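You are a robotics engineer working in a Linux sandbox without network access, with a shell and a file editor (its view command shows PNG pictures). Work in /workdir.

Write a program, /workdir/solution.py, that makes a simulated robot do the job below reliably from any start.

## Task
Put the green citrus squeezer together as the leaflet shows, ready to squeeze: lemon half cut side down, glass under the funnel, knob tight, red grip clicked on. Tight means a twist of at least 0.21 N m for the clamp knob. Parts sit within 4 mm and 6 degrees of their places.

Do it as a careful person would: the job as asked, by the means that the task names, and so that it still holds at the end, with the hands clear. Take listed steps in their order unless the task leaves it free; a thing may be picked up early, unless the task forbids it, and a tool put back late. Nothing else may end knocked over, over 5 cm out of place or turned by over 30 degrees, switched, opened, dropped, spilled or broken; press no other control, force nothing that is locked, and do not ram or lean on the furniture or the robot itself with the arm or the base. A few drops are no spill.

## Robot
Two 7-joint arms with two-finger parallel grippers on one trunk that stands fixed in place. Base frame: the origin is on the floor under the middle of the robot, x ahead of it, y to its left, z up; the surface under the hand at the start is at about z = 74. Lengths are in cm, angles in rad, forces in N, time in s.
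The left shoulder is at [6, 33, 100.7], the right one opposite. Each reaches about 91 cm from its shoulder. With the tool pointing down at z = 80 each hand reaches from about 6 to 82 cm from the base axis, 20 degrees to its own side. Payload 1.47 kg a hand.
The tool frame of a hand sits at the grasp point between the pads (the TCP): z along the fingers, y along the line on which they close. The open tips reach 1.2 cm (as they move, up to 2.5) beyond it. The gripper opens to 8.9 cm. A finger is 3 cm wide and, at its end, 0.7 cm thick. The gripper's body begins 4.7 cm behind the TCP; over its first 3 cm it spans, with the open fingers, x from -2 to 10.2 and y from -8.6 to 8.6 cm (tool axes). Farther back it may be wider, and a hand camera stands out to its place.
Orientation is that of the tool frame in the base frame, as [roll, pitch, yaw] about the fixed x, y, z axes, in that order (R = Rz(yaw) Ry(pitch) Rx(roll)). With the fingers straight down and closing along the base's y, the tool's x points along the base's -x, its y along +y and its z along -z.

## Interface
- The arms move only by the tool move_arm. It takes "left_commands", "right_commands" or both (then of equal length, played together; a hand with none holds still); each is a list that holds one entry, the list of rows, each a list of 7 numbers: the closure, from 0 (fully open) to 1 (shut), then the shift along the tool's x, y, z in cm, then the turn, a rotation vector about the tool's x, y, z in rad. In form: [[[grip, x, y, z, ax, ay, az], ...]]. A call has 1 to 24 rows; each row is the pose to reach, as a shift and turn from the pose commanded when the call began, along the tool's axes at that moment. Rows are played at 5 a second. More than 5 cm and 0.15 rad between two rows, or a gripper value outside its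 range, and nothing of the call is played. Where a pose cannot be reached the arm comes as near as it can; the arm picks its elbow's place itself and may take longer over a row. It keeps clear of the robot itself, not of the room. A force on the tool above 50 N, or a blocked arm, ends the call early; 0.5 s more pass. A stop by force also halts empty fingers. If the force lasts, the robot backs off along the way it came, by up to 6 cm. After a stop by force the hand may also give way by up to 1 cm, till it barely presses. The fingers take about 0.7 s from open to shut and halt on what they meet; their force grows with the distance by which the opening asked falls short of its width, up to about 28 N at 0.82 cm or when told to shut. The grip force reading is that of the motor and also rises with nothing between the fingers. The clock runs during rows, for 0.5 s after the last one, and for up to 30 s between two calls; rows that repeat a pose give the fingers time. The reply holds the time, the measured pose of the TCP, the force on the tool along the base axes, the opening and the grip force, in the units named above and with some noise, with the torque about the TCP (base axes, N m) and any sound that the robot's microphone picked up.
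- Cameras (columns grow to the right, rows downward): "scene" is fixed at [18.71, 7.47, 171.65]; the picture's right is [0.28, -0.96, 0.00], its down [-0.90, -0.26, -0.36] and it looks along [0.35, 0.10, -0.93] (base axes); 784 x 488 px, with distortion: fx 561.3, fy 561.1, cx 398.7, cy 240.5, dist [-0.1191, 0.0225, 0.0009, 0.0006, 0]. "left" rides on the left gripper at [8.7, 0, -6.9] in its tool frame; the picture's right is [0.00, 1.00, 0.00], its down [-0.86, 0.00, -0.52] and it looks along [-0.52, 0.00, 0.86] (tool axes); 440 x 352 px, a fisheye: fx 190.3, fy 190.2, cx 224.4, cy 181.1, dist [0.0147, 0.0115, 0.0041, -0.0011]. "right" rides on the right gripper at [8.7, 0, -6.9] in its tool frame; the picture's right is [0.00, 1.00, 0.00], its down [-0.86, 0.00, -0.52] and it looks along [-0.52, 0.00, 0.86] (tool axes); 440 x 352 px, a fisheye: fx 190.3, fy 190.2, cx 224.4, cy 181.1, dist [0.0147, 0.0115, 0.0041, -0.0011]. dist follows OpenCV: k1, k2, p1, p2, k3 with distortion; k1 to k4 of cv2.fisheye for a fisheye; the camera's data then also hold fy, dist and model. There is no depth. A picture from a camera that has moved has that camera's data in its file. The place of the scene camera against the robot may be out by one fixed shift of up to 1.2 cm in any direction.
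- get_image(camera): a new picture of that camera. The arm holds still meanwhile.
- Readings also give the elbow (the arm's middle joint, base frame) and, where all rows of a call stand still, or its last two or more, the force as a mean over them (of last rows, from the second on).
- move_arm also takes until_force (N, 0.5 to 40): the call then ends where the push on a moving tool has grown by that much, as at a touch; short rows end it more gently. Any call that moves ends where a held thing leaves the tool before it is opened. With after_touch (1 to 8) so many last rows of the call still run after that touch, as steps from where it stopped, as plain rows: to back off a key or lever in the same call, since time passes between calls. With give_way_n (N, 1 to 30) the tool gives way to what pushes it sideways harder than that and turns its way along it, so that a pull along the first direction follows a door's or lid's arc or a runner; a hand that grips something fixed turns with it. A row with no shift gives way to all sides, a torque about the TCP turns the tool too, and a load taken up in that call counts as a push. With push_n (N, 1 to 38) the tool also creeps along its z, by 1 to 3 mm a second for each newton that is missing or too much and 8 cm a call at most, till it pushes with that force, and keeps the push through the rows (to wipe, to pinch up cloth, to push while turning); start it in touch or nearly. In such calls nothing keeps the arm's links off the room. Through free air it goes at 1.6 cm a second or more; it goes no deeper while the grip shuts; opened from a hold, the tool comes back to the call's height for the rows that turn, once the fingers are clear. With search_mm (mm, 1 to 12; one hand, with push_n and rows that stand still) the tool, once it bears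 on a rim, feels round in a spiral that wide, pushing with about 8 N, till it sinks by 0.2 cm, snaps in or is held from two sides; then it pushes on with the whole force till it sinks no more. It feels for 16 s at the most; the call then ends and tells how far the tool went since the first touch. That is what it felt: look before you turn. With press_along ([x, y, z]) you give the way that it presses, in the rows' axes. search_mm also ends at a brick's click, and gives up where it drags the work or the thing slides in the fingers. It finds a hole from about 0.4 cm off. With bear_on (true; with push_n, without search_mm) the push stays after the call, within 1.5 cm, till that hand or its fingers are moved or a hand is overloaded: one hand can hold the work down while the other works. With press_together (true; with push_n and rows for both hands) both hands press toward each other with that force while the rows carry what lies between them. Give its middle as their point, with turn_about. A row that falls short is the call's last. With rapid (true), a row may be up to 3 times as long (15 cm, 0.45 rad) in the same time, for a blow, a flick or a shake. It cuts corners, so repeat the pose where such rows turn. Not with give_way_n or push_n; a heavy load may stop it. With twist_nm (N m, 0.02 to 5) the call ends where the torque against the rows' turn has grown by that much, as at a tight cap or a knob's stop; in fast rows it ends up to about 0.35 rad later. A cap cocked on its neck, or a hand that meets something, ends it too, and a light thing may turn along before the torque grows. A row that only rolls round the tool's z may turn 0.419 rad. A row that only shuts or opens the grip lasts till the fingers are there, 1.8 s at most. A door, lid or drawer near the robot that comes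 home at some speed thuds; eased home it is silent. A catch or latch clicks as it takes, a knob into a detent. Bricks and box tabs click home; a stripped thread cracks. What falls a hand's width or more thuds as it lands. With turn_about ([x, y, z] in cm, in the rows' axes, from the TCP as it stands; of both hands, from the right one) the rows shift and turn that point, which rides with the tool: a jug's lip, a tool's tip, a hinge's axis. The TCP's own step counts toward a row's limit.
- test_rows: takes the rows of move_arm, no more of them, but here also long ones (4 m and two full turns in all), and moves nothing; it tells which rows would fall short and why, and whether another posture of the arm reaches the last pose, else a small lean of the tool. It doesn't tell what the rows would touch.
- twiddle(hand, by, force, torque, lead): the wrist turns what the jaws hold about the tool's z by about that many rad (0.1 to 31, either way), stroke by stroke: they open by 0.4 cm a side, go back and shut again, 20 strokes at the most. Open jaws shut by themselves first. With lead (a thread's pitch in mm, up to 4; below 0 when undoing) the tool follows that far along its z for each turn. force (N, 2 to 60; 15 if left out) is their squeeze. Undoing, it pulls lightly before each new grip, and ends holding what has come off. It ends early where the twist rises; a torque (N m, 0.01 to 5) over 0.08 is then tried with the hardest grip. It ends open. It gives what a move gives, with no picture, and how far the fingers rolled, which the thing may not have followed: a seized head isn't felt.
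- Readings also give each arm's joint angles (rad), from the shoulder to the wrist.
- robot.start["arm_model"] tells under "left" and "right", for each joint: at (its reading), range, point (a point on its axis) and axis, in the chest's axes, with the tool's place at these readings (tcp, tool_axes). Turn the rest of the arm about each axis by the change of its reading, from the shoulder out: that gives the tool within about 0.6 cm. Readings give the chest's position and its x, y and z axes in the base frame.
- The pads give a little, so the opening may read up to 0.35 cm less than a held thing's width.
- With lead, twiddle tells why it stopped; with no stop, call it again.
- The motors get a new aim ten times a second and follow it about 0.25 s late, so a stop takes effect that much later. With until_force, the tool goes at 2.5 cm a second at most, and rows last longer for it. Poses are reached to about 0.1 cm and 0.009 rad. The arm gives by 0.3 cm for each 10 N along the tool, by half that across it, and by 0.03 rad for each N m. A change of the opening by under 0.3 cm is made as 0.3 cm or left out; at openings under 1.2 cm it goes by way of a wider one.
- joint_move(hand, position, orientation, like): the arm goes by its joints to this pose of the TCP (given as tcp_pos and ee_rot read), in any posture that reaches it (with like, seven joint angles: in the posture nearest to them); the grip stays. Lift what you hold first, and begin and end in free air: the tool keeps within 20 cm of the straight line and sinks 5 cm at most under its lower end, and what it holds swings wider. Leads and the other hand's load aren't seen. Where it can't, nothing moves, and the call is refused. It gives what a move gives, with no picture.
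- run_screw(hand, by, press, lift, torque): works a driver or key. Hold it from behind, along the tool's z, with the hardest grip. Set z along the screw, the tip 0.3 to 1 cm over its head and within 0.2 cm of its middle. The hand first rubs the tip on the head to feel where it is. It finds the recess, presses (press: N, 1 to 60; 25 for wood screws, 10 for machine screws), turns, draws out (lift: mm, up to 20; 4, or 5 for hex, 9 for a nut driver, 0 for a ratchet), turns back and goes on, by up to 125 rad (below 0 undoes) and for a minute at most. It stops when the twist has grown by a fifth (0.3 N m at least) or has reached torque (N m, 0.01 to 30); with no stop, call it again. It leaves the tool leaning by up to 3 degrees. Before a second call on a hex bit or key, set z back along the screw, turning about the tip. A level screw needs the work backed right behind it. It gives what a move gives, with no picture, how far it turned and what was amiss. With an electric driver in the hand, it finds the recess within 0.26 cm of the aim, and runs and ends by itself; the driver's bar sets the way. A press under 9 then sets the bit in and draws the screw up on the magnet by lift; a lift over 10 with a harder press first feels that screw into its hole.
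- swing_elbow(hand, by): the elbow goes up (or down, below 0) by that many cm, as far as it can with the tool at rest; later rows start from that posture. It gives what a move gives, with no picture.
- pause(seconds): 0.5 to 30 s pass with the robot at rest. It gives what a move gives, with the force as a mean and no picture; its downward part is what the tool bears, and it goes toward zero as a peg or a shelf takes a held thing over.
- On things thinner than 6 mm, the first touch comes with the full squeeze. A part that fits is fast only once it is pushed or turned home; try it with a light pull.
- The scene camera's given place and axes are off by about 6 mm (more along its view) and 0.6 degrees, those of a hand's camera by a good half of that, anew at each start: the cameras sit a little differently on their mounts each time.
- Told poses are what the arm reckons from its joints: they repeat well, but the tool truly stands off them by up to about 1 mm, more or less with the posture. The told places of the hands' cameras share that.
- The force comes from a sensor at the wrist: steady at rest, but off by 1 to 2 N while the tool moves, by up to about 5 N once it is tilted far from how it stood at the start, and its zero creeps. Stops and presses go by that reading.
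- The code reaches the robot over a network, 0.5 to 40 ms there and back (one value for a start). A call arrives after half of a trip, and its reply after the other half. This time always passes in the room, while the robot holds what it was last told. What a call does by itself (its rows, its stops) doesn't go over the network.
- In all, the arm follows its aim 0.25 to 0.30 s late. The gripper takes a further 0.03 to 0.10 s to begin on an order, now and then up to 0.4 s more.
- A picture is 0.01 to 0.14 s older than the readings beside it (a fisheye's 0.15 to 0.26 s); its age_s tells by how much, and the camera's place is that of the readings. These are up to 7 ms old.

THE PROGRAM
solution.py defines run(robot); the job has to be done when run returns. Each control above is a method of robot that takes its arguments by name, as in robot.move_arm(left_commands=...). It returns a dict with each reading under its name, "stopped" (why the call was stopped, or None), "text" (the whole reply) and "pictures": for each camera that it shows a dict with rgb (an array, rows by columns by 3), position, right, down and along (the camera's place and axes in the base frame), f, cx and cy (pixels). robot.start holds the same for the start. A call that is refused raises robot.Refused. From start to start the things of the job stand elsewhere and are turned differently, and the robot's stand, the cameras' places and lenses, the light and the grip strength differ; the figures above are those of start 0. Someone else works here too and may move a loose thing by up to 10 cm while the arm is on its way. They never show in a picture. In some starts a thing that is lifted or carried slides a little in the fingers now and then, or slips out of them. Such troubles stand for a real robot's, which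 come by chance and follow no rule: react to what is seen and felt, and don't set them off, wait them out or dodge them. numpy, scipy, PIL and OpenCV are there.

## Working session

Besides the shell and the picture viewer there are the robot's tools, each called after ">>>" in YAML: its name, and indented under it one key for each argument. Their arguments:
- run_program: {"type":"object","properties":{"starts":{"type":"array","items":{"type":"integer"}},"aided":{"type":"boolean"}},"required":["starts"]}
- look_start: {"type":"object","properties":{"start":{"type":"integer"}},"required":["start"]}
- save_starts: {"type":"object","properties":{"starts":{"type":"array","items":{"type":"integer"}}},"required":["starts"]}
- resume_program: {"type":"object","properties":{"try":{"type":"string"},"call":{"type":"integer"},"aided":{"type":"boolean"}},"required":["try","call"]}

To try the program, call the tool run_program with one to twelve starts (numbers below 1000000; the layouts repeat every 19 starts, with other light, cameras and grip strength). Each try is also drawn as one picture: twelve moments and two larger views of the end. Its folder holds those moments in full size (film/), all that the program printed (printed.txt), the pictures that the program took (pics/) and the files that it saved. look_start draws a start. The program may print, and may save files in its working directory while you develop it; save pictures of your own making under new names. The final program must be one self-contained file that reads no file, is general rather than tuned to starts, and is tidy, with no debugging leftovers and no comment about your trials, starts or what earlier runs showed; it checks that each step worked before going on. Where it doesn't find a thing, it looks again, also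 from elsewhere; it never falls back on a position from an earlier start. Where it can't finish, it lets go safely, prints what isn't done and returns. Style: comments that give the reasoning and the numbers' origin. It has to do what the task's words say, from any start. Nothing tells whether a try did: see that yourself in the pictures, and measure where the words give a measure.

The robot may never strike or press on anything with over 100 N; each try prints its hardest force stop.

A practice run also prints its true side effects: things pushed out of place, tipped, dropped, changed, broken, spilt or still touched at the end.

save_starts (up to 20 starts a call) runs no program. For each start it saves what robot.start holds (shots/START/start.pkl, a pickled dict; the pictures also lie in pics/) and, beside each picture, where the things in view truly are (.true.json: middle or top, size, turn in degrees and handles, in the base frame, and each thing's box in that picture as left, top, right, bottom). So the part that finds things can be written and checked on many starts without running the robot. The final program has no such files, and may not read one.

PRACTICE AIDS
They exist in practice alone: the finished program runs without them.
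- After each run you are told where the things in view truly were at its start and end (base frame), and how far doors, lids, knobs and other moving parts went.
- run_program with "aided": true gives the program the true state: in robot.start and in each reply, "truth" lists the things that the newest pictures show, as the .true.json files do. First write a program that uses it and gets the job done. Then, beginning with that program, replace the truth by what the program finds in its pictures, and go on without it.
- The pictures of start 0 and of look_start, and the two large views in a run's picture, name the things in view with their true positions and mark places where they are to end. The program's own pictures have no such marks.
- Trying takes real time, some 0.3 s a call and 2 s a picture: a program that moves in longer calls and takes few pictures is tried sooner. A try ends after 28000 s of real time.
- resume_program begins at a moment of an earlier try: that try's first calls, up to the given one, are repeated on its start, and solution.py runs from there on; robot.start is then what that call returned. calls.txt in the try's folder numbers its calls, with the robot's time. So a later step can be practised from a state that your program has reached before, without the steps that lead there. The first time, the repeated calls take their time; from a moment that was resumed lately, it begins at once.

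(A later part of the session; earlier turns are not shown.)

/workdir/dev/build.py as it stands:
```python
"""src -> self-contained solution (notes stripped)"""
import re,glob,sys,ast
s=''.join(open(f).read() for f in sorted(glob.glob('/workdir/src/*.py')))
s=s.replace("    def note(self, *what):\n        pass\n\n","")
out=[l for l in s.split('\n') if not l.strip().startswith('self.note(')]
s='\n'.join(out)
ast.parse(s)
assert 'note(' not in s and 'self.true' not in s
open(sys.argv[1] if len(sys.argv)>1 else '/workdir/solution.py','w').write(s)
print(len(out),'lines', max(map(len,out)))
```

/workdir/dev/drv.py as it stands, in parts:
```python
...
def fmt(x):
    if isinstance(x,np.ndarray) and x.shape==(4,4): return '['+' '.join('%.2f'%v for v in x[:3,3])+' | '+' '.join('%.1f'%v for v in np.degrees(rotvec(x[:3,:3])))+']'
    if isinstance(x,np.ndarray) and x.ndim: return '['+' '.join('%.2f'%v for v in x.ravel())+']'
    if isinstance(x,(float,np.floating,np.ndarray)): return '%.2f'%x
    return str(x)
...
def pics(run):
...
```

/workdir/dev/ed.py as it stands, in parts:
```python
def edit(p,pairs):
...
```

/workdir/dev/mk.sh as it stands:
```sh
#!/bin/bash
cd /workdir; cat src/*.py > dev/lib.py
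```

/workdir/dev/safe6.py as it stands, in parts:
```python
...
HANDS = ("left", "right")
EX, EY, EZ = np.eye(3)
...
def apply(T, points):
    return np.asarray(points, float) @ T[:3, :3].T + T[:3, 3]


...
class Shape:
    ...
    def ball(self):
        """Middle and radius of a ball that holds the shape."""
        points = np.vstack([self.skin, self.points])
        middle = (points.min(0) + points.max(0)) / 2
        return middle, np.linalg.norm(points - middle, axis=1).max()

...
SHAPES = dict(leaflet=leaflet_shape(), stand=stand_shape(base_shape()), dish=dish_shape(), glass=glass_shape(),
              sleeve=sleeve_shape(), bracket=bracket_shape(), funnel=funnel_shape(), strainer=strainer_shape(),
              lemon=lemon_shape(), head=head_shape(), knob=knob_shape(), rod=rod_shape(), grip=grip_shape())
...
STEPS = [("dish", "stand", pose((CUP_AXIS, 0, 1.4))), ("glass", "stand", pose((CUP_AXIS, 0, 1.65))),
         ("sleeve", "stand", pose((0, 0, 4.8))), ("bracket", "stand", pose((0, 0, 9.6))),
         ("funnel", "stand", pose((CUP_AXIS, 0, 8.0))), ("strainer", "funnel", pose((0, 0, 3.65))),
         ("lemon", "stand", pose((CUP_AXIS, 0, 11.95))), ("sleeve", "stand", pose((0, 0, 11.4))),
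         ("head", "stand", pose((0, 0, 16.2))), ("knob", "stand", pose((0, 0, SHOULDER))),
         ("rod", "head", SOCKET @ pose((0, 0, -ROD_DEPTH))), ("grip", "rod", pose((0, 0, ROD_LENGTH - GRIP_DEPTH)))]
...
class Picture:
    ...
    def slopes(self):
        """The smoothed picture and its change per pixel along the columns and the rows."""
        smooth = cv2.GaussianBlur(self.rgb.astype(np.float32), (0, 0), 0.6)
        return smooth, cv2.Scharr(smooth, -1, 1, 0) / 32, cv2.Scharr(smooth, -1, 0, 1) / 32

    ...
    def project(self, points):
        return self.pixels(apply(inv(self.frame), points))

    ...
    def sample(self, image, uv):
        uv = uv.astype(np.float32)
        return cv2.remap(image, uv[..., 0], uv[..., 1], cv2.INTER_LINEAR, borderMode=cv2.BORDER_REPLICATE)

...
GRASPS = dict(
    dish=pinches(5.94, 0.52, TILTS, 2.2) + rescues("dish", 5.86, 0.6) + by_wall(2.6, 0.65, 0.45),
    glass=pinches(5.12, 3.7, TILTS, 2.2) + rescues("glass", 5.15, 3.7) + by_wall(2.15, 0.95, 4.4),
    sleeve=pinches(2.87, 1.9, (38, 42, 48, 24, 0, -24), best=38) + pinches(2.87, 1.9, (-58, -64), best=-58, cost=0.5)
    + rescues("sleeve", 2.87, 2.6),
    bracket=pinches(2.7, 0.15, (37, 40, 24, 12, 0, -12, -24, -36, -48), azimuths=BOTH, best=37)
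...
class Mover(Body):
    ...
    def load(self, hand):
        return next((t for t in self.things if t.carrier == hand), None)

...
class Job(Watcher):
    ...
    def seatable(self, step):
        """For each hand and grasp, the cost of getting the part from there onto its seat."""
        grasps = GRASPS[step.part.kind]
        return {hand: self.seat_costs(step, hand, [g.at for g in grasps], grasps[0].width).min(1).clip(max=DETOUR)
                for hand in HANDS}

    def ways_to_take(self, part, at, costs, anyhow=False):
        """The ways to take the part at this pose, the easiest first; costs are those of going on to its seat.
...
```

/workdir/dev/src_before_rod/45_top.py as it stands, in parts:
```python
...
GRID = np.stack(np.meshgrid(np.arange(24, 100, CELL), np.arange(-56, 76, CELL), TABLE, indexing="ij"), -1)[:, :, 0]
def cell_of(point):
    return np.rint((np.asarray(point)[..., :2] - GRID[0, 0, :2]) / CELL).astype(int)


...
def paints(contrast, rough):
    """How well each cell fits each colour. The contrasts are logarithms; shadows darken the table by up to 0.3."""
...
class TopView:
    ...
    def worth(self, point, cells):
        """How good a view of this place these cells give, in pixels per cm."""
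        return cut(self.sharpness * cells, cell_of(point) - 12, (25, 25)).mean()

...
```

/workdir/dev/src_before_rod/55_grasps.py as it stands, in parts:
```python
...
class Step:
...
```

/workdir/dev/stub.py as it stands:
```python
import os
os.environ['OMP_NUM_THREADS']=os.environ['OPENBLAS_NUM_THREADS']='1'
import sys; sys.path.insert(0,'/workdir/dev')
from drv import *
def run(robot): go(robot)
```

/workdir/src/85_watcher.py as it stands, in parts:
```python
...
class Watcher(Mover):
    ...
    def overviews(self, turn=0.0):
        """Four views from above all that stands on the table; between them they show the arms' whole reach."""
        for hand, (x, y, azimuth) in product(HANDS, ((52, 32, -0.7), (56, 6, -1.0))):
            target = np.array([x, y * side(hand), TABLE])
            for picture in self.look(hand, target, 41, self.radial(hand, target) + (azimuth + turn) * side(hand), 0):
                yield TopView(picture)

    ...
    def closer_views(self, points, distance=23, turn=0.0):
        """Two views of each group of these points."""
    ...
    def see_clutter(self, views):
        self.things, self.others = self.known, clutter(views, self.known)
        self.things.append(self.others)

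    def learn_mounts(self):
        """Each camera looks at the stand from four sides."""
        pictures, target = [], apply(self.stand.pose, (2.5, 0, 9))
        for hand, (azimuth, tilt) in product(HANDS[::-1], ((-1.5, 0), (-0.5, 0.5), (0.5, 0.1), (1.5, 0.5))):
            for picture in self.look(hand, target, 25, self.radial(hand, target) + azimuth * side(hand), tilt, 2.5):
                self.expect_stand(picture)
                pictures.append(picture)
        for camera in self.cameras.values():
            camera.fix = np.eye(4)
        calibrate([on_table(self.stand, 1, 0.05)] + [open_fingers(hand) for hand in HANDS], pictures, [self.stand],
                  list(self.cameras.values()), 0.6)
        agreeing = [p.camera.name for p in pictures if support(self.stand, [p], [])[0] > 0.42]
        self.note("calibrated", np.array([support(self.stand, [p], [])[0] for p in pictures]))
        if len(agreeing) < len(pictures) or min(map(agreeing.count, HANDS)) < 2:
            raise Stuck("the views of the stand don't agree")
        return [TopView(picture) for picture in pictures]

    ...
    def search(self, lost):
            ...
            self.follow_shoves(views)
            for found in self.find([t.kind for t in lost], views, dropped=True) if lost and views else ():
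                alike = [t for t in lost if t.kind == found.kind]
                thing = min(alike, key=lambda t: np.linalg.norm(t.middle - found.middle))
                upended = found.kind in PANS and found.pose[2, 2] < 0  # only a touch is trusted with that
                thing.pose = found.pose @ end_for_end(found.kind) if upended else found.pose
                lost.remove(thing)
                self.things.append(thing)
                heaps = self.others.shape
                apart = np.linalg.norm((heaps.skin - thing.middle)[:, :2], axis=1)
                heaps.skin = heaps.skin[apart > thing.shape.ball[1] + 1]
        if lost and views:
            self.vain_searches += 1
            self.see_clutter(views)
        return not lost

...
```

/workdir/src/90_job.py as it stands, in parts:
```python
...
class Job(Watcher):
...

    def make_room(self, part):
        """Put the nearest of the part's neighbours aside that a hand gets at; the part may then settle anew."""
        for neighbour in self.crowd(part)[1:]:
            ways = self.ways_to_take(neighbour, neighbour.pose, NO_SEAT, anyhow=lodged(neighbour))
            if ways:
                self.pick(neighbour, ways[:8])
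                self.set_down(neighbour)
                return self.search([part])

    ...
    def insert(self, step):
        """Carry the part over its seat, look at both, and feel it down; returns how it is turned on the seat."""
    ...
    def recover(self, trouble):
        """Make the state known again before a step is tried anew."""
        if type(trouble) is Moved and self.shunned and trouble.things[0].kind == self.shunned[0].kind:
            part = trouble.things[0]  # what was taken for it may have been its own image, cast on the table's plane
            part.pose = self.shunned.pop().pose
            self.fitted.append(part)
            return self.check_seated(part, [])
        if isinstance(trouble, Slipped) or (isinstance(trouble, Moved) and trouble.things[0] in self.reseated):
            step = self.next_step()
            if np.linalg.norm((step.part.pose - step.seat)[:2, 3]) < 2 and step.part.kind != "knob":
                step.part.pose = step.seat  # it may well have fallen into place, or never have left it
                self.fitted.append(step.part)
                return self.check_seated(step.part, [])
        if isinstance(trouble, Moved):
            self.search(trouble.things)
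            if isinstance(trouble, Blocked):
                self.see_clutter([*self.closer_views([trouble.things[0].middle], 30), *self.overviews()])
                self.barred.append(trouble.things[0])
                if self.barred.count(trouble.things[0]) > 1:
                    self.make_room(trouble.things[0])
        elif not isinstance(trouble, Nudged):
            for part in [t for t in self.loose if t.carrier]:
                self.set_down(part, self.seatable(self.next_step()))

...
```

View /tmp/h164.png

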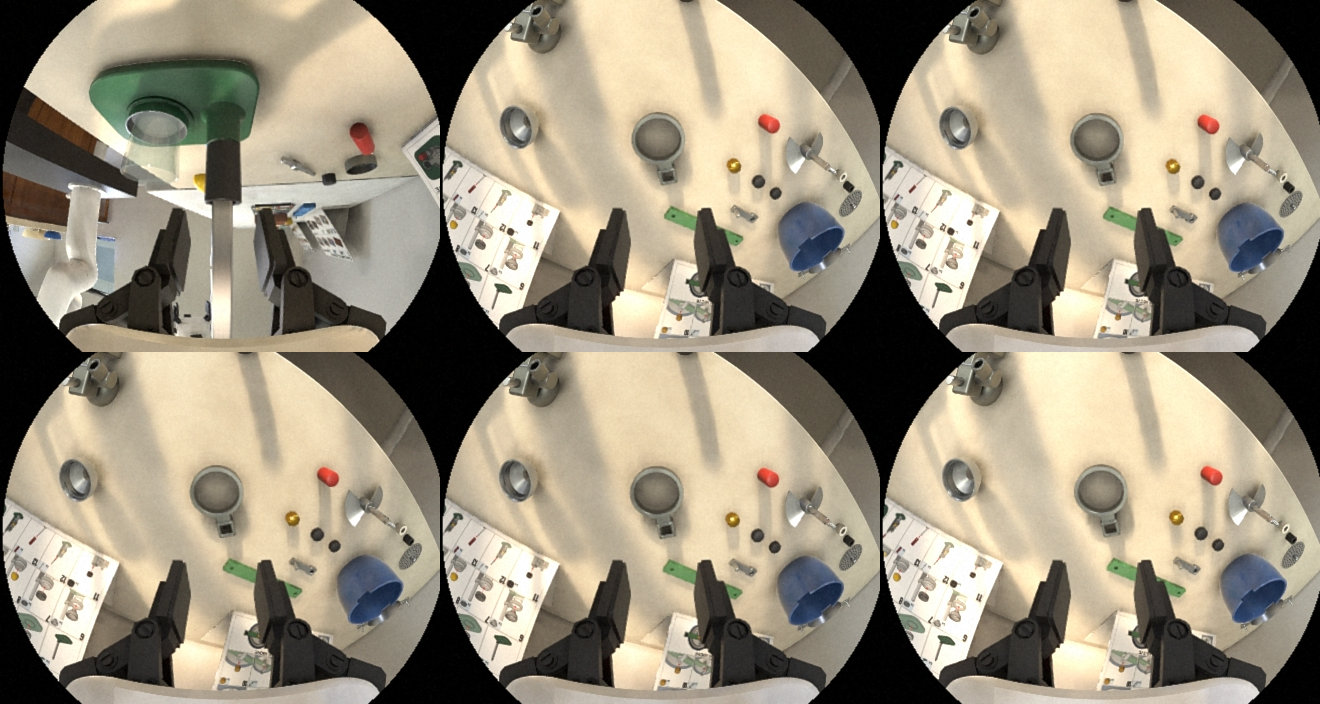

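```bash
cd /workdir && dev/mk.sh && sed 's/go(robot)/go(robot,None,0)/' dev/stub.py > solution.py && sed -n '/^def spots/,$p' src/45_top.py; sed -n '/^class TopView/,/^def likeness/p' src/45_top.py | head -150
```

```text
def spots(views, known, paint="odd"):
    """Patches that most views see covered: seen from elsewhere, a thing covers other table, but the same foot."""
    top = table_top(views)
    weights = [v.sharpness ** 2 * v.explain(known, top).open for v in views]
    total = 255 * (sum(weights) + 1e-3)
    mean = {name: sum(w * v.paints[name] for w, v in zip(weights, views)) / total for name in views[0].paints}
    return [Spot(cells, mean) for cells in patches(grown(grown(grown(mean[paint] > 0.55, -0.25), 0.75), -0.5), 2)]


def placings(kind, spot, rest):
    """The ways in which a part may rest like that with its middle on a spot, and the step in yaw between them."""
    period = np.pi / 4 if kind == "knob" and on_end(rest) else np.pi if kind in (*LENGTHS, "rod") else 2 * np.pi
    count = 1 if spins(kind, rest) else int(np.ceil(period / (0.21 if kind == "rod" else 0.4)))
    poses = [yawed(k * period / count, TABLE * EZ) @ rest for k in range(count)]
    middle = SILHOUETTES[kind].ball[0]
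    return [shifted(at, (spot.middle - apply(at, middle)) * (1, 1, 0)) for at in poses], period / count


def likeness(kind, at, views, reach):
    """The best overlap (0 to 1) of silhouette and colour within reach cm of the pose, and the pose that has it."""
    cells = int(reach / CELL)
    inside, area, round_it = np.sum([v.overlap(kind, at, cells) for v in views], 0)
    score = inside / (area + 1) * inside / (inside + round_it + 1)
    best = np.unravel_index(score.argmax(), score.shape)
    return float(score[best]), shifted(at, np.r_[(np.array(best) - cells) * CELL, 0])


def spun(kind, at, angle):
    """A resting part turned about the upright through its middle."""
    return turned_about(at, apply(at, SILHOUETTES[kind].ball[0]), EZ * angle)


def fit(kind, rest, spot, views, known, propped=False):
    """The part that would explain a spot best, and how well: the overlap of its silhouette times its edges' support."""
    size, painted = SILHOUETTES[kind].ball[1], spot.colours[PAINT.get(kind, "steel")]
    least = 0.5 if propped else 1  # a neighbour may cover half of it
    if painted < 0.15 * least * size ** 2 or spot.radius < (0.8 if kind == "rod" else 0.35) * least * size:
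        return 0.0, None
    worths = np.array([v.worth(spot.middle, v.open) for v in views])
    views = [views[i] for i in np.argsort(-worths)[:4] if worths[i] >= 0.5 * worths.max()]
    pictures = [v.picture for v in views]
    reach = min(abs(spot.radius - size) + spot.slack, 8)
    poses, step = placings(kind, spot, rest)
    rough = sorted((likeness(kind, at, views[:2], reach) for at in poses), key=lambda r: -r[0])
    found = [(0.0, None)]
    tried = rough if kind == "lemon" else rough[:3]  # its silhouette hardly tells which way it leans
    for at in [at for score, at in tried if score > max(0.3, 0.85 * rough[0][0])]:
        turns = (0,) if spins(kind, rest) else np.arange(-2, 3) * step / 5
        thing = Thing(kind, max((likeness(kind, spun(kind, at, a), views, 1) for a in turns), key=lambda r: r[0])[1])
        if kind == "rod":
            edges = rod_ends(thing, pictures)
        if propped or may_lean(thing):
            edges = 0.8 * measure_afloat(thing, pictures, known)  # such freedom flatters a fit
        elif kind != "rod":
            edges = measure(on_table(thing, 0.3, step / 4), pictures, known)
        found.append((edges * likeness(kind, thing.pose, views, 0.25)[0], thing))
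    return max(found, key=lambda f: f[0])


def rod_ends(rod, pictures):
    """Slide the rod, and turn it end for end, to where its middle line changes at its ends and at the collar's.

    Its long edges are of no use: the polished steel mirrors the table. Returns how clear the changes are (0 to 1).
    """
    along = np.arange(-25, 10 * ROD_LENGTH + 26) / 10
    strip = np.stack(np.meshgrid((0.0,), (-0.25, 0, 0.25), along, indexing="ij"), -1)[0]
    strip[..., 0] -= 0.35  # the top of the rod
    change = np.zeros(len(along))
    for picture in pictures:
        colour = np.log(picture.sample(picture.slopes[0], picture.project(apply(rod.pose, strip))) + 10)
        step = np.linalg.norm(ndimage.gaussian_filter1d(colour, 2, axis=1, order=1), axis=2).mean(0)
        change += step / (step + 3 * np.median(step) + 1e-6) / len(pictures)
    marks = np.array([0, ROD_STUB, ROD_COLLAR, ROD_LENGTH])
    clear, slide, turned = max((np.interp(slide + ends, along, change).mean(), slide, turned)
                               for slide in np.arange(-10, 11) / 10
                               for turned, ends in enumerate((marks, ROD_LENGTH - marks)))
    rod.pose = shifted(rod.pose, slide * rod.pose[:3, 2] * (1, 1, 0))
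    rod.pose = spun("rod", rod.pose, np.pi * turned)
    return clear


def identify(kinds, places, views, known, dropped):
    """Share the spots out among the wanted kinds so that the fits are best in sum; returns (score, thing) pairs."""
    fits = {}
    for kind in set(kinds):
        ways = rests(kind)[:None if dropped else 1]
        fits[kind] = [max((fit(kind, rest, spot, views, known) for rest in ways), key=lambda f: f[0])
                      for spot in places]
    table = np.array([[score for score, _ in fits[kind]] for kind in kinds]).reshape(len(kinds), len(places))
    shared = [fits[kinds[i]][j] for i, j in zip(*linear_sum_assignment(-table ** 2)) if table[i, j] > 0]
    found = []
    for score, thing in sorted(shared, key=lambda f: -f[0]):
        if all(np.linalg.norm((thing.middle - t.middle)[:2]) > 2.5 for _, t in found):  # two spots, one thing
            found.append((score, thing))
    return found


def hole_vote(part, picture, others):
    """Above 0 where the picture shows the part's hole at the end where its pose has it, below 0 where at the other."""
    ring, vote = np.array([heading(a) for a in np.arange(8) * np.pi / 4]), 0.0
    for z, outward in ((0, -1), (LENGTHS[part.kind], 1)):
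        points = apply(part.pose, np.stack([0.25 * ring, 0.88 * ring]) + z * EZ)
        ray, uv = picture.frame[:3, 3] - points.mean((0, 1)), picture.project(points)
        sharpness = picture.data["f"] * outward * (part.pose[:3, 2] @ ray) / (ray @ ray)
        hidden = picture.hidden(points.reshape(-1, 3), [t for t in others if t is not part]).any()
        if sharpness > 1.5 and picture.inside(uv).all() and not hidden:
            middle, wall = np.median(picture.sample(picture.slopes[0], uv)[..., 0], 1)
            vote += outward * sharpness ** 2 * (middle / (wall + 1) - 0.77)  # a hole has 0.3 to 0.7 of the wall's light
    return vote


def find_lodged(kind, views, known):
    """The best score and part of that kind among those that lie on the stand's foot or lean on a known thing."""
    skins = cKDTree(np.vstack([apply(t.pose, t.shape.skin) for t in known if t.carrier is None]))
    bare = [Thing("column", t.pose, shape=COLUMN) if t.kind == "stand" else t for t in known]
    places = [spot for spot in spots(views, bare, "part")
              if skins.query(spot.points)[0].min() < 2.5 or kind == "lemon"]  # it also stays on any bump of its rind
    found = [(0.0, None)]
    for score, part in (fit(kind, rest, spot, views, known, True) for spot in places for rest in lodgings(kind)):
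        if part:  # its lowest end has to rest on something
            skin = apply(part.pose, part.shape.skin)
            lowest = skin[:, 2].min()
            if abs(lowest - TABLE) < 0.45 or skins.query(skin[skin[:, 2] < lowest + 0.6])[0].min() < 0.55:
                found.append((score, part))
    return max(found, key=lambda f: f[0])


def find_parts(kinds, views, known, dropped):
    """The scores of the parts that are found, by part.

    Once a part is accounted for, one close beside it has a spot of its own; in the last round spots are cut up.
    """
    found, left = {}, list(kinds)
    for cut_up in (False, False, True):
        places = spots(views, known + list(found)) if left else []
        places = [piece for spot in places for piece in spot.pieces()] if cut_up else places
        for score, part in identify(left, places, views, known + list(found), dropped):
            if score > (0.3 if cut_up else 0.25) * CLEARNESS[part.kind]:
                found[part] = score
                left.remove(part.kind)
    for kind, flat in [(part.kind, part) for part in found] + [(kind, None) for kind in left] if dropped else ():
        others, pictures = known + [p for p in found if p is not flat], [view.picture for view in views]
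        score, part = find_lodged(kind, views, others)
        to_beat = 1.2 * support(flat, pictures, others)[0] if flat else 0.45 * CLEARNESS[kind]
        if score > 0.25 * CLEARNESS[kind] and support(part, pictures, others)[0] > to_beat:
            found.pop(flat, None)
            found[part] = score
    return found


def clutter(views, known):
    """Whatever else stands about, as heaps that are the higher the wider they are."""
    heaps, skins = Shape(), cKDTree(np.vstack([apply(t.pose, t.shape.skin)[:, :2] for t in known]))
    bare = np.any([view.table for view in views], 0)
    for spot in (s for s in spots(views, known) if s.solid and bare[s.cells].mean() < 0.8):
        if np.median(skins.query(spot.points[:, :2])[0]) > 2:  # nearer than that it is a thing's shadow
            heaps.skin = np.vstack([heaps.skin, spot.points + np.minimum(1 + 3.4 * spot.depths, 11)[:, None] * EZ])
    heaps.points = np.zeros((1, 3))
    return Thing("other", np.eye(4), shape=heaps)


def find_stand(views, shape=SHAPES["stand"]):
    """The stand as the newest view that shows it well has it. One view alone needs no calibration.

    Parts on the stand cover half its green foot, so the colour only proposes places and the edges decide.
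    """
    for view in views[::-1]:
        found = [(0.0, None)]
        for spot in (s for s in spots([view], []) if s.colours["green"] > 25):
            poses, step = placings("stand", spot, np.eye(4))
            rough = sorted((likeness("stand", at, [view], 8) for at in poses), key=lambda r: -r[0])
            for _, at in rough[:8]:
                stand = Thing("stand", at, shape=shape)
                for shift, turn in ((0.8, step / 3), (0.3, step / 8)):
                    edges = measure(on_table(stand, shift, turn), [view.picture], [])
                if likeness("stand", stand.pose, [view], 0.25)[0] > 0.7 * rough[0][0] > 0.15:
                    found.append((edges, stand))
        score, stand = max(found, key=lambda f: f[0])
        if score > 0.48:
            return Thing("stand", stand.pose)
    return None


def find_leaflet(views):
    """The leaflet's foot is a straight line of 42 cm, with table before it and at its ends, and none behind it."""
    table = grown(np.any([v.table for v in views], 0), 0.75)
    covered = np.float32(np.any([v.seen for v in views], 0) * np.where(table, -1, 1))
    x, y = np.meshgrid(np.arange(-56, 57) * CELL, np.arange(-112, 113) * CELL, indexing="ij")
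    found = []
    for yaw in np.radians(np.arange(-20, 21, 2)):
        deep, wide = x * np.cos(yaw) + y * np.sin(yaw), np.abs(y * np.cos(yaw) - x * np.sin(yaw))
        zones = ((deep > 0) & (deep < 7) & (wide < 21), (deep < 0) & (deep > -3) & (wide < 21),
                 (deep > 0) & (deep < 4) & (wide > 21) & (wide < 26))
        pattern = sum(share * zone / zone.sum() for share, zone in zip((0.5, -0.3, -0.2), zones))
        score = cv2.filter2D(covered, -1, np.float32(pattern), borderType=cv2.BORDER_CONSTANT)
        best = np.unravel_index(score.argmax(), score.shape)
        found.append((score[best], yaw, *GRID[best][:2]))
    score, yaw, x, y = max(found)
    leaflet = Thing("leaflet", yawed(yaw, (x, y, TABLE)))
    edges = measure(on_table(leaflet, 0.5, 0.015), [v.picture for v in views], [])
    return leaflet if score > 0.62 and edges > 0.18 else None
class TopView:
    def __init__(self, picture):
        self.picture, self.eye = picture, picture.frame[:3, 3]
        uv, coarse = picture.project(GRID), GRID[::4, ::4]
        covered = picture.hidden(coarse.reshape(-1, 3), picture.loads).reshape(coarse.shape[:2])
        # Pixels per cm along the line of sight, where they are fewest.
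        sharpness = picture.data["f"] * (self.eye[2] - TABLE) / ((GRID - self.eye) ** 2).sum(2)
        self.sharpness = np.float32(sharpness).clip(0, 9)
        self.seen = picture.inside(uv, 6) & (self.sharpness > 2.2) & ~grown(covered.repeat(4, 0).repeat(4, 1), 1)
        # The work table is what most of the ground ahead of the robot shows.
        ahead = self.seen & (np.abs(GRID[..., :2] - (60, 20)) < (18, 42)).all(2)
        smooth, dx, dy = picture.slopes
        rgb = picture.sample(smooth, uv)
        white = rgb[..., 2] > 249
        self.open = self.seen = self.seen & ~grown(grown(white, -3.25), 3.75)  # a glare wider than any part
        ahead = ahead & ~white if (ahead & ~white).any() else np.ones_like(ahead)
        rgb = unclipped(rgb, ahead) + 10
        r, g, b = np.log(rgb).transpose(2, 0, 1)
        colour = cv2.GaussianBlur(np.dstack([(r + g + b) / 3, r - g, g - b]), (0, 0), 0.8)
        rough = cv2.blur(picture.sample(np.sqrt((dx * dx + dy * dy).mean(2)), uv) / rgb.mean(2), (3, 3))
        rough /= np.percentile(rough[ahead], 35) + 1e-6
        plain = self.seen & (rough < 2.2) & ~white
        ground, bare = surface(colour, plain, ahead & (rough < 2.2))
        # Its edge is a line that parts it from a floor of much the same colour, which shows only near the robot.
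        self.table = np.zeros(self.seen.shape, bool)
        for cells in patches(grown(bare, -0.25), 100):
            self.table |= cells & (GRID[cells][:, 0].max() > 50)
        # A part may also stand on the paler table that joins it on the right; the leaflet, as pale, is all farther off.
        paler = plain & (colour[..., 0] > ground[..., 0] - 0.1) & (colour[..., 2] < ground[..., 2] - 0.06)
        for cells in sorted((c for c in patches(paler, 100) if GRID[c][:, 0].min() < 60), key=np.sum)[-1:]:
            if GRID[cells][:, 1].mean() < 0:
                pale = surface(colour, plain & ~bare, cells)[0]
                nearer = ndimage.distance_transform_edt(~cells) < ndimage.distance_transform_edt(~self.table | cells)
                ground = np.where(nearer[..., None], pale, ground)
                self.table |= cells
        self.paints = {name: np.uint8(255 * paint) for name, paint in paints(colour - ground, rough).items()}

    def silhouette(self, shape, at):
        """The corner cell of a window round the shape, and the cells in it that the shape covers."""
        points = apply(at, shape.beads)
        reach = (self.eye[2] - TABLE) / np.maximum(self.eye[2] - points[:, 2:], 0.2 * (self.eye[2] - TABLE))
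        cells = cell_of(self.eye + (points - self.eye) * reach)
        corner = np.clip(cells.min(0) - 9, 0, np.array(GRID.shape[:2]) - 1)
        end = np.maximum(cells.max(0) + 9, corner + 1)
        window, back = GRID[corner[0]:end[0], corner[1]:end[1]], inv(at)
        mask = shape.hides(apply(back, window.reshape(-1, 3)), apply(back, self.eye), 0)
        return corner, mask.reshape(window.shape[:2])

    def explain(self, things, top):
        """Leave open only that part of the table's top which these things don't account for."""
        covered = np.zeros(self.seen.shape, bool)
        for thing in things:
            if thing.carrier is None and thing.kind != "other":
                shape = SILHOUETTES["glass"] if thing.kind == "glass" else thing.shape
                (i, j), mask = self.silhouette(shape, thing.pose)
                covered[i:i + mask.shape[0], j:j + mask.shape[1]] |= mask
        self.open = self.seen & top & ~grown(covered, 0.75)
        return self

    def worth(self, point, cells):
        """How good a view of this place these cells give, in pixels per cm."""
        return cut(self.sharpness * cells, cell_of(point) - 12, (25, 25)).mean()

    def overlap(self, kind, at, reach):
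        """For each shift within reach (cells): the right colour in the silhouette, its area, that colour round it."""
        corner, mask = self.silhouette(SILHOUETTES[kind], at)
        size = np.array(mask.shape) + 2 * reach
        seen = cut(self.open.view(np.uint8), corner - reach, size).astype(np.float32)
        paint = cut(self.paints[PAINT.get(kind, "steel")], corner - reach, size) * seen / 255
        rim = 0.3 * (grown(mask, 0.5) & ~mask) + (grown(mask, 1.75) & ~grown(mask, 0.5))
        # What can't be seen counts a little against the shape, so that it isn't found behind things.
        return [cv2.matchTemplate(image, np.float32(cells), cv2.TM_CCORR)
                for image, cells in ((paint, mask), (0.1 + 0.9 * seen, mask), (paint, rim))]


def table_top(views):
    """The cells of the tables, which stand square to the robot; one view alone may take some floor for table.

    Shadows and parts may cut a piece off from its front edge, but no table begins farther off than the one on its left.
    """
    top, front = np.zeros(GRID.shape[:2], bool), len(GRID)
    agreed = np.sum([v.table for v in views], 0) > 0.4 * np.sum([v.seen for v in views], 0)
    for cells in sorted(patches(grown(agreed, -0.25), 150), key=lambda c: -GRID[c][:, 1].max()):
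        columns = np.flatnonzero(cells.any(0))
        front = min(front, int(np.percentile(cells.argmax(0)[columns], 25)))
        top[front:np.flatnonzero(cells.any(1))[-1], columns[0]:columns[-1]] = True
    return top


class Spot:
    """A patch of the table where something unexplained stands; slack is how far from its middle that may be."""

    def __init__(self, cells, maps, slack=1.5):
        self.cells, self.maps, self.slack, self.points = cells, maps, slack, GRID[cells]
        self.colours = {name: paint[cells].sum() * CELL ** 2 for name, paint in maps.items()}
        self.middle = (self.points.min(0) + self.points.max(0)) / 2
        self.radius = np.linalg.norm(self.points - self.middle, axis=1).max()
        self.depths = CELL * ndimage.distance_transform_edt(cells)[cells]
        self.solid = self.depths.max() > 1.15  # thinner spots are shadows and the table's edge

    def pieces(self):
        """A wide spot is several things run together: pieces the size of the rod, round its thickest places."""
        left, pieces = self.depths * (self.radius > 5), []
        while left.max() > 0.45 and len(pieces) < 8:
            middle = self.points[left.argmax()]
            pieces.append(Spot(self.cells & (np.linalg.norm(GRID - middle, axis=2) < 6), self.maps, 4))
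            left = left * (np.linalg.norm(self.points - middle, axis=1) > 5)
        return pieces


def spots(views, known, paint="odd"):
    """Patches that most views see covered: seen from elsewhere, a thing covers other table, but the same foot."""
    top = table_top(views)
    weights = [v.sharpness ** 2 * v.explain(known, top).open for v in views]
    total = 255 * (sum(weights) + 1e-3)
    mean = {name: sum(w * v.paints[name] for w, v in zip(weights, views)) / total for name in views[0].paints}
    return [Spot(cells, mean) for cells in patches(grown(grown(grown(mean[paint] > 0.55, -0.25), 0.75), -0.5), 2)]


def placings(kind, spot, rest):
    """The ways in which a part may rest like that with its middle on a spot, and the step in yaw between them."""
    period = np.pi / 4 if kind == "knob" and on_end(rest) else np.pi if kind in (*LENGTHS, "rod") else 2 * np.pi
    count = 1 if spins(kind, rest) else int(np.ceil(period / (0.21 if kind == "rod" else 0.4)))
    poses = [yawed(k * period / count, TABLE * EZ) @ rest for k in range(count)]
    middle = SILHOUETTES[kind].ball[0]
    return [shifted(at, (spot.middle - apply(at, middle)) * (1, 1, 0)) for at in poses], period / count


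def likeness(kind, at, views, reach):
```

>>> run_program:
  starts: [164]
  aided: true

```text
start 164: the program ran to its end; ended at 210 s after 68 calls; force stops 0; side effects: none; picture: runs/099_start164/film.png
truly, at the start (base frame, cm): squeezer stand middle [49.3, -8.6, 85.8], turned -101.0 degrees; drip dish middle [64.7, 0.7, 74.7], turned 78.0 degrees; juice glass middle [43.6, 25.3, 76.8], turned 89.0 degrees; spacer sleeve middle [71.4, 1.7, 76.4], turned -4.0 degrees; spacer sleeve middle [36.8, 25.1, 76.4], turned 135.0 degrees; funnel bracket middle [58.8, 33.7, 74.9], turned -47.0 degrees; juice funnel middle [64.4, 11.5, 76.2], turned 76.0 degrees; round strainer middle [75.8, -26.4, 74.8], turned -128.0 degrees; small lemon half middle [45.5, -30.9, 75.7], turned -66.0 degrees; squeezer head middle [48.2, 9.4, 78.1], turned 96.0 degrees; lever rod middle [64.0, -26.7, 74.7], turned 128.0 degrees; clamp knob middle [71.8, -34.1, 75.0], turned -87.0 degrees; lever grip middle [70.9, -16.0, 75.2], turned 66.0 degrees; crank knob middle [46.2, 45.5, 75.6], turned -90.0 degrees; crown nut middle [55.2, 45.5, 74.8], turned -90.0 degrees
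truly, at the end (base frame, cm): squeezer stand middle [49.3, -8.6, 85.8], turned -101.0 degrees; drip dish middle [64.7, 0.7, 74.7], turned 78.0 degrees; juice glass middle [43.6, 25.3, 76.8], turned 89.0 degrees; spacer sleeve middle [71.4, 1.7, 76.4], turned -4.0 degrees; spacer sleeve middle [36.8, 25.1, 76.4], turned 135.0 degrees; funnel bracket middle [58.8, 33.7, 74.9], turned -47.0 degrees; juice funnel middle [64.4, 11.5, 76.2], turned 76.0 degrees; round strainer middle [75.8, -26.4, 74.8], turned -128.0 degrees; small lemon half middle [45.5, -30.9, 75.7], turned -66.0 degrees; squeezer head middle [48.2, 9.4, 78.1], turned 96.0 degrees; lever rod middle [64.0, -26.7, 74.7], turned 128.0 degrees; clamp knob middle [71.8, -34.1, 75.0], turned -87.0 degrees; lever grip middle [70.9, -16.0, 75.2], turned 66.0 degrees; mill paddle middle [45.2, 56.0, 78.7], turned -90.0 degrees; crank knob middle [46.2, 45.5, 75.6], turned -90.0 degrees; thumb nut middle [55.2, 52.0, 74.6], turned -90.0 degrees
['dish not fitted', 'glass not fitted'] 209.8 cpu 49
```

```bash
cd /workdir && cp dev/safe6.py solution.py; ls runs | tail -2
```

```text
098_start165
099_start164
```

```bash
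cd /workdir/dev && export OMP_NUM_THREADS=1 OPENBLAS_NUM_THREADS=1; sed -n '/^def paints/,/^class TopView/p' ../src/45_top.py; grep -n "bracket" ../src/55_grasps.py; cat > n9.py <<'E'
from drv import *
j=pickle.load(open('/workdir/runs/099_start164/state_0.pkl','rb'))
for t in j.things: t.shape=t.shape or SHAPES[t.kind]
p=[t for t in j.things if t.kind=='bracket'][0]; print(fmt(p.pose),fmt(p.middle))
step=Step(p,j.stand,STEPS[3][2]); c=j.seatable(step); print({h:fmt(v) for h,v in c.items()})
print('ways',[(fmt(w.cost),w.hand) for w in j.ways_to_take(p,p.pose,c)])
sk=j.others.shape.skin; d=cKDTree(apply(p.pose,p.shape.skin)[:,:2]).query(sk[:,:2])[0]; n=sk[d<6]; print(len(n),n.min(0),n.max(0),d.min())
j.things.remove(j.others); print('ways without clutter',[(fmt(w.cost),w.hand) for w in j.ways_to_take(p,p.pose,c)])
b,P=pics('099_start164')
for q in P.values(): q.camera=j.cameras[q.camera.name]
V=[TopView(q) for q in P.values()]
best=sorted(V,key=lambda v:-v.worth(p.middle,v.seen))[:3]
(i,k)=cell_of(p.middle); rows=[]
for v in best:
    im=np.uint8(v.picture.sample(v.picture.slopes[0],v.picture.project(GRID))); m=np.zeros(im.shape[:2],np.uint8); cc=cell_of(sk); m[cc[:,0],cc[:,1]]=1
    o=np.dstack([v.paints['odd'],v.paints['part'],np.uint8(v.table)*200]); cols=[]
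    for x in (im,o):
        x=cv2.resize(x[i-50:i+60,k-40:k+70],None,fx=4,fy=4,interpolation=cv2.INTER_CUBIC); mm=cv2.resize(m[i-50:i+60,k-40:k+70],None,fx=4,fy=4,interpolation=0)
        cv2.drawContours(x,cv2.findContours(mm,cv2.RETR_LIST,cv2.CHAIN_APPROX_NONE)[0],-1,(255,0,255),1); cols.append(x)
    rows.append(np.vstack(cols))
cv2.imwrite('/tmp/c164.png',np.hstack(rows)[...,::-1])
E
python3 n9.py
```

```text
def paints(contrast, rough):
    """How well each cell fits each colour. The contrasts are logarithms; shadows darken the table by up to 0.3."""
    light, red, yellow = contrast.transpose(2, 0, 1)
    maps = dict(green=ramp(red, -0.09, -0.16), red=ramp(red, 0.2, 0.36), yellow=ramp(yellow, 0.2, 0.45))
    grey = 1 - np.max(list(maps.values()), 0)
    maps["odd"] = np.max([ramp(light, -0.28, -0.45), ramp(light, 0.08, 0.16), ramp(red, -0.007, -0.016),
                          ramp(yellow, -0.014, -0.03), ramp(rough, 10, 18), 1 - grey], 0)
    maps["part"] = maps["odd"] - maps["green"]  # what also shows against the stand's foot
    maps["black"] = grey * ramp(light, -0.5, -0.78)
    maps["steel"] = grey * maps["odd"] * (1 - 0.4 * ramp(light, -0.8, -1.1))
    maps["clear"] = grey * ramp(red, -0.005, -0.013) * ramp(light, -0.45, -0.25) * ramp(yellow, -0.07, -0.04)
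    return maps


class TopView:
80:    bracket=pinches(2.7, 0.15, (37, 40, 24, 12, 0, -12, -24, -36, -48), azimuths=BOTH, best=37)
136:SEAT_TURNS = dict(bracket=ROUND[:1], head=ROUND[:1])
[61.99 36.71 74.03 | -0.0 0.0 -137.3] [58.77 33.74 74.94]
{'left': '[50.00 50.00 50.00 50.00 50.00 50.00 50.00 50.00 50.00 1.09 0.22 50.00 50.00 50.00 50.00 50.00 50.00 50.00 0.55 50.00 50.00 1.36 50.00 50.00 50.00 0.10 0.12 50.00 0.08 0.11 0.08 50.00 0.09 0.16 0.09 0.09 0.10 50.00 50.00 50.00 0.15 50.00 50.00 0.12 50.00 50.00 50.00 0.13]', 'right': '[50.00 50.00 50.00 50.00 50.00 50.00 50.00 50.00 50.00 1.09 0.24 50.00 50.00 50.00 50.00 50.00 50.00 50.00 0.49 50.00 50.00 0.08 50.00 50.00 50.00 0.09 0.10 50.00 50.00 50.00 0.06 50.00 0.05 0.08 0.05 0.07 0.05 50.00 0.05 0.07 0.09 50.00 50.00 0.09 50.00 50.00 50.00 1.16]'}
ways []
744 [55.   30.   75.85] [68.25 42.25 83.5 ] 0.7130701196762694
ways without clutter [('0.50', 'left'), ('1.24', 'left'), ('1.41', 'left'), ('50.54', 'left'), ('50.55', 'left'), ('50.91', 'left'), ('50.92', 'left'), ('51.31', 'left'), ('51.34', 'left'), ('51.72', 'left'), ('52.05', 'left'), ('52.14', 'left'), ('52.59', 'left'), ('52.71', 'left'), ('53.02', 'left'), ('125.15', 'left'), ('125.15', 'left'), ('125.15', 'left'), ('125.15', 'left'), ('125.16', 'left'), ('125.19', 'left'), ('125.22', 'left'), ('125.85', 'left'), ('125.87', 'left'), ('125.88', 'left'), ('125.88', 'left'), ('125.89', 'left'), ('127.14', 'left'), ('128.50', 'left'), ('175.06', 'left'), ('175.07', 'left'), ('175.07', 'left'), ('175.07', 'left'), ('175.07', 'left'), ('175.73', 'left'), ('175.73', 'left'), ('175.74', 'left'), ('175.74', 'left'), ('175.75', 'left'), ('175.75', 'left'), ('176.31', 'left')]
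```

View /tmp/c164.png

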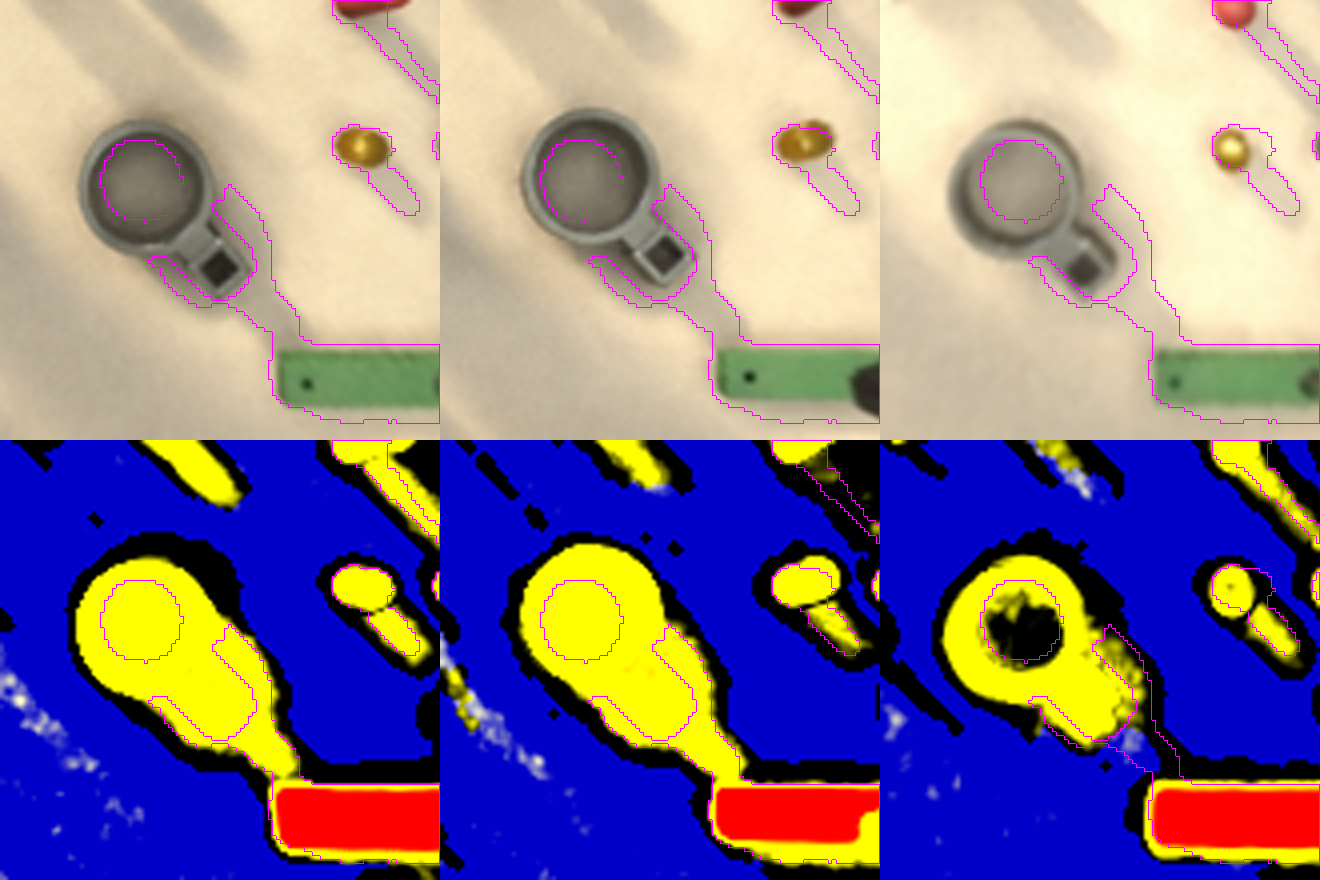

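```bash
cd /workdir && export OMP_NUM_THREADS=1 OPENBLAS_NUM_THREADS=1 && cp -r src dev/src_safe6 && cat > /tmp/e3.py <<'E'
import sys; sys.path.insert(0,'/workdir/dev')
from ed import edit
edit('src/45_top.py',[
('''        if np.median(skins.query(spot.points[:, :2])[0]) > 2:  # nearer than that it is a thing's shadow
            heaps.skin = np.vstack([heaps.skin, spot.points + np.minimum(1 + 3.4 * spot.depths, 11)[:, None] * EZ])
''','''        apart = skins.query(spot.points[:, :2])[0] > 2.5  # nearer than that it is a known thing's shadow
        if apart.mean() > 0.4:
            tops = spot.points + np.minimum(1 + 3.4 * spot.depths, 11)[:, None] * EZ
            heaps.skin = np.vstack([heaps.skin, tops[apart]])
''')])
edit('src/85_watcher.py',[
('''                heaps = self.others.shape
                apart = np.linalg.norm((heaps.skin - thing.middle)[:, :2], axis=1)
                heaps.skin = heaps.skin[apart > thing.shape.ball[1] + 1]
''','''                self.discount_clutter(thing, 1)
'''),
('''    def learn_mounts(self):''','''    def discount_clutter(self, thing, margin):
        """Take the clutter within that margin round a thing for the thing itself, or for its shadow."""
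        heaps = self.others.shape
        apart = np.linalg.norm((heaps.skin - thing.middle)[:, :2], axis=1)
        heaps.skin = heaps.skin[apart > thing.shape.ball[1] + margin]

    def learn_mounts(self):''')])
edit('src/90_job.py',[
('''            if isinstance(trouble, Blocked):
                self.see_clutter([*self.closer_views([trouble.things[0].middle], 30), *self.overviews()])
                self.barred.append(trouble.things[0])
                if self.barred.count(trouble.things[0]) > 1:
                    self.make_room(trouble.things[0])
''','''            if isinstance(trouble, Blocked):
                self.unbar(trouble.things[0])
'''),
('''    def make_room(self, part):''','''    def unbar(self, part):
        """Look anew at what is in the way to a part, and the second time clear it away.

        In a low light long shadows pass for clutter, so each time more of it is left to the hand's sense of touch.
        """
        before = self.barred.count(part)
        self.barred.append(part)
        self.see_clutter([*self.closer_views([part.middle], 30), *self.overviews()])
        self.discount_clutter(part, 1 + 3 * min(before, 2))
        if before:
            self.make_room(part)

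    def make_room(self, part):''')])
E
python3 /tmp/e3.py && dev/mk.sh && cat > dev/n10.py <<'E'
from drv import *
import sys
for run in sys.argv[1:]:
    j=pickle.load(open(f'/workdir/runs/{run}/state_0.pkl','rb')); j.shunned=[]
    for t in j.things: t.shape=t.shape or SHAPES[t.kind]
    b,P=pics(run); P=[q for q in P.values() if q.tag=='survey']
    for q in P: q.camera=j.cameras[q.camera.name]
    old=j.others; j.see_clutter([TopView(q) for q in P]); new=j.others; out=[]
    for p in [t for t in j.loose if t.kind!='leaflet']:
        c={h:np.zeros(len(GRASPS[p.kind])) for h in HANDS}; r=[]
        for o in (old,new):
            j.things=j.known+[o]; j.others=o; r.append(len(j.ways_to_take(p,p.pose,c)))
        out.append(f'{p.kind} {r[0]}>{r[1]}')
    print(run,len(old.shape.skin),len(new.shape.skin),*out,flush=True)
E
cd dev; (timeout 280 python3 n10.py 099_start164 091_start150 091_start1025 > /tmp/a.txt 2>&1 &  timeout 280 python3 n10.py 091_start1034 091_start1052 092_start209 > /tmp/b.txt 2>&1; wait); cat /tmp/a.txt /tmp/b.txt; cat > n11.py <<'E'
from drv import *
run='099_start164'
j=pickle.load(open(f'/workdir/runs/{run}/state_0.pkl','rb'))
for t in j.things: t.shape=t.shape or SHAPES[t.kind]
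b,P=pics(run)
for q in P.values(): q.camera=j.cameras[q.camera.name]
j.see_clutter([TopView(q) for q in P.values()])
p=[t for t in j.things if t.kind=='bracket'][0]; c=j.seatable(Step(p,j.stand,STEPS[3][2]))
for m in (None,1,4):
    if m: j.discount_clutter(p,m)
    print(m,[fmt(w.cost) for w in j.ways_to_take(p,p.pose,c)][:5])
E
python3 n11.py
```

```text
099_start164 6841 6240 grip 14>14 head 56>56 funnel 78>78 dish 73>73 lemon 66>66 sleeve 28>28 strainer 38>38 knob 16>16 sleeve 32>32 rod 61>61 glass 80>80 bracket 0>39
091_start150 6292 5183 lemon 68>68 grip 32>32 sleeve 32>32 sleeve 32>32 strainer 76>76 knob 32>32 dish 76>76 head 44>44 funnel 78>78 rod 60>60 bracket 41>41
091_start1025 5372 5372 lemon 66>66 sleeve 32>32 knob 27>27 sleeve 30>30 grip 32>32 strainer 12>12 dish 76>76 funnel 44>44 head 50>50 rod 29>29 bracket 27>27 glass 40>40
091_start1034 6194 5784 dish 62>62 sleeve 14>14 sleeve 21>21 strainer 76>76 grip 25>25 bracket 62>62 knob 26>32 head 39>39 lemon 60>60 funnel 80>80 rod 57>57 glass 47>47
091_start1052 9521 9367 sleeve 19>19 sleeve 32>32 lemon 72>72 dish 76>76 strainer 76>76 funnel 78>78 glass 45>45 knob 32>32 grip 57>57 bracket 39>39 head 49>49 rod 119>119
092_start209 4689 4689 dish 76>76 grip 29>29 sleeve 32>32 head 46>46 knob 32>32 bracket 44>44 rod 86>86 lemon 72>72 sleeve 16>16 strainer 76>76 funnel 52>52 glass 55>55
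None ['1.75', '2.47', '2.87', '51.72', '52.14']
1 ['0.50', '1.24', '1.41', '50.54', '50.92']
4 ['0.50', '1.24', '1.41', '50.54', '50.92']
```

```bash
cd /workdir && python3 dev/build.py && python3 dev/lint.py solution.py && python3 -c "import solution" && cp solution.py dev/safe7.py && diff dev/safe6.py solution.py | head -80
```

```text
2787 lines 120
attrs set()
1147,1148c1147,1150
<         if np.median(skins.query(spot.points[:, :2])[0]) > 2:  # nearer than that it is a thing's shadow
<             heaps.skin = np.vstack([heaps.skin, spot.points + np.minimum(1 + 3.4 * spot.depths, 11)[:, None] * EZ])
---
>         apart = skins.query(spot.points[:, :2])[0] > 2.5  # nearer than that it is a known thing's shadow
>         if apart.mean() > 0.4:
>             tops = spot.points + np.minimum(1 + 3.4 * spot.depths, 11)[:, None] * EZ
>             heaps.skin = np.vstack([heaps.skin, tops[apart]])
1977a1980,1985
>     def discount_clutter(self, thing, margin):
>         """Take the clutter within that margin round a thing for the thing itself, or for its shadow."""
>         heaps = self.others.shape
>         apart = np.linalg.norm((heaps.skin - thing.middle)[:, :2], axis=1)
>         heaps.skin = heaps.skin[apart > thing.shape.ball[1] + margin]
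> 
2039,2041c2047
<                 heaps = self.others.shape
<                 apart = np.linalg.norm((heaps.skin - thing.middle)[:, :2], axis=1)
<                 heaps.skin = heaps.skin[apart > thing.shape.ball[1] + 1]
---
>                 self.discount_clutter(thing, 1)
2212a2219,2230
>     def unbar(self, part):
>         """Look anew at what is in the way to a part, and the second time clear it away.
> 
>         In a low light long shadows pass for clutter, so each time more of it is left to the hand's sense of touch.
>         """
>         before = self.barred.count(part)
>         self.barred.append(part)
>         self.see_clutter([*self.closer_views([part.middle], 30), *self.overviews()])
>         self.discount_clutter(part, 1 + 3 * min(before, 2))
>         if before:
>             self.make_room(part)
> 
2711,2714c2729
<                 self.see_clutter([*self.closer_views([trouble.things[0].middle], 30), *self.overviews()])
<                 self.barred.append(trouble.things[0])
<                 if self.barred.count(trouble.things[0]) > 1:
<                     self.make_room(trouble.things[0])
---
>                 self.unbar(trouble.things[0])
```

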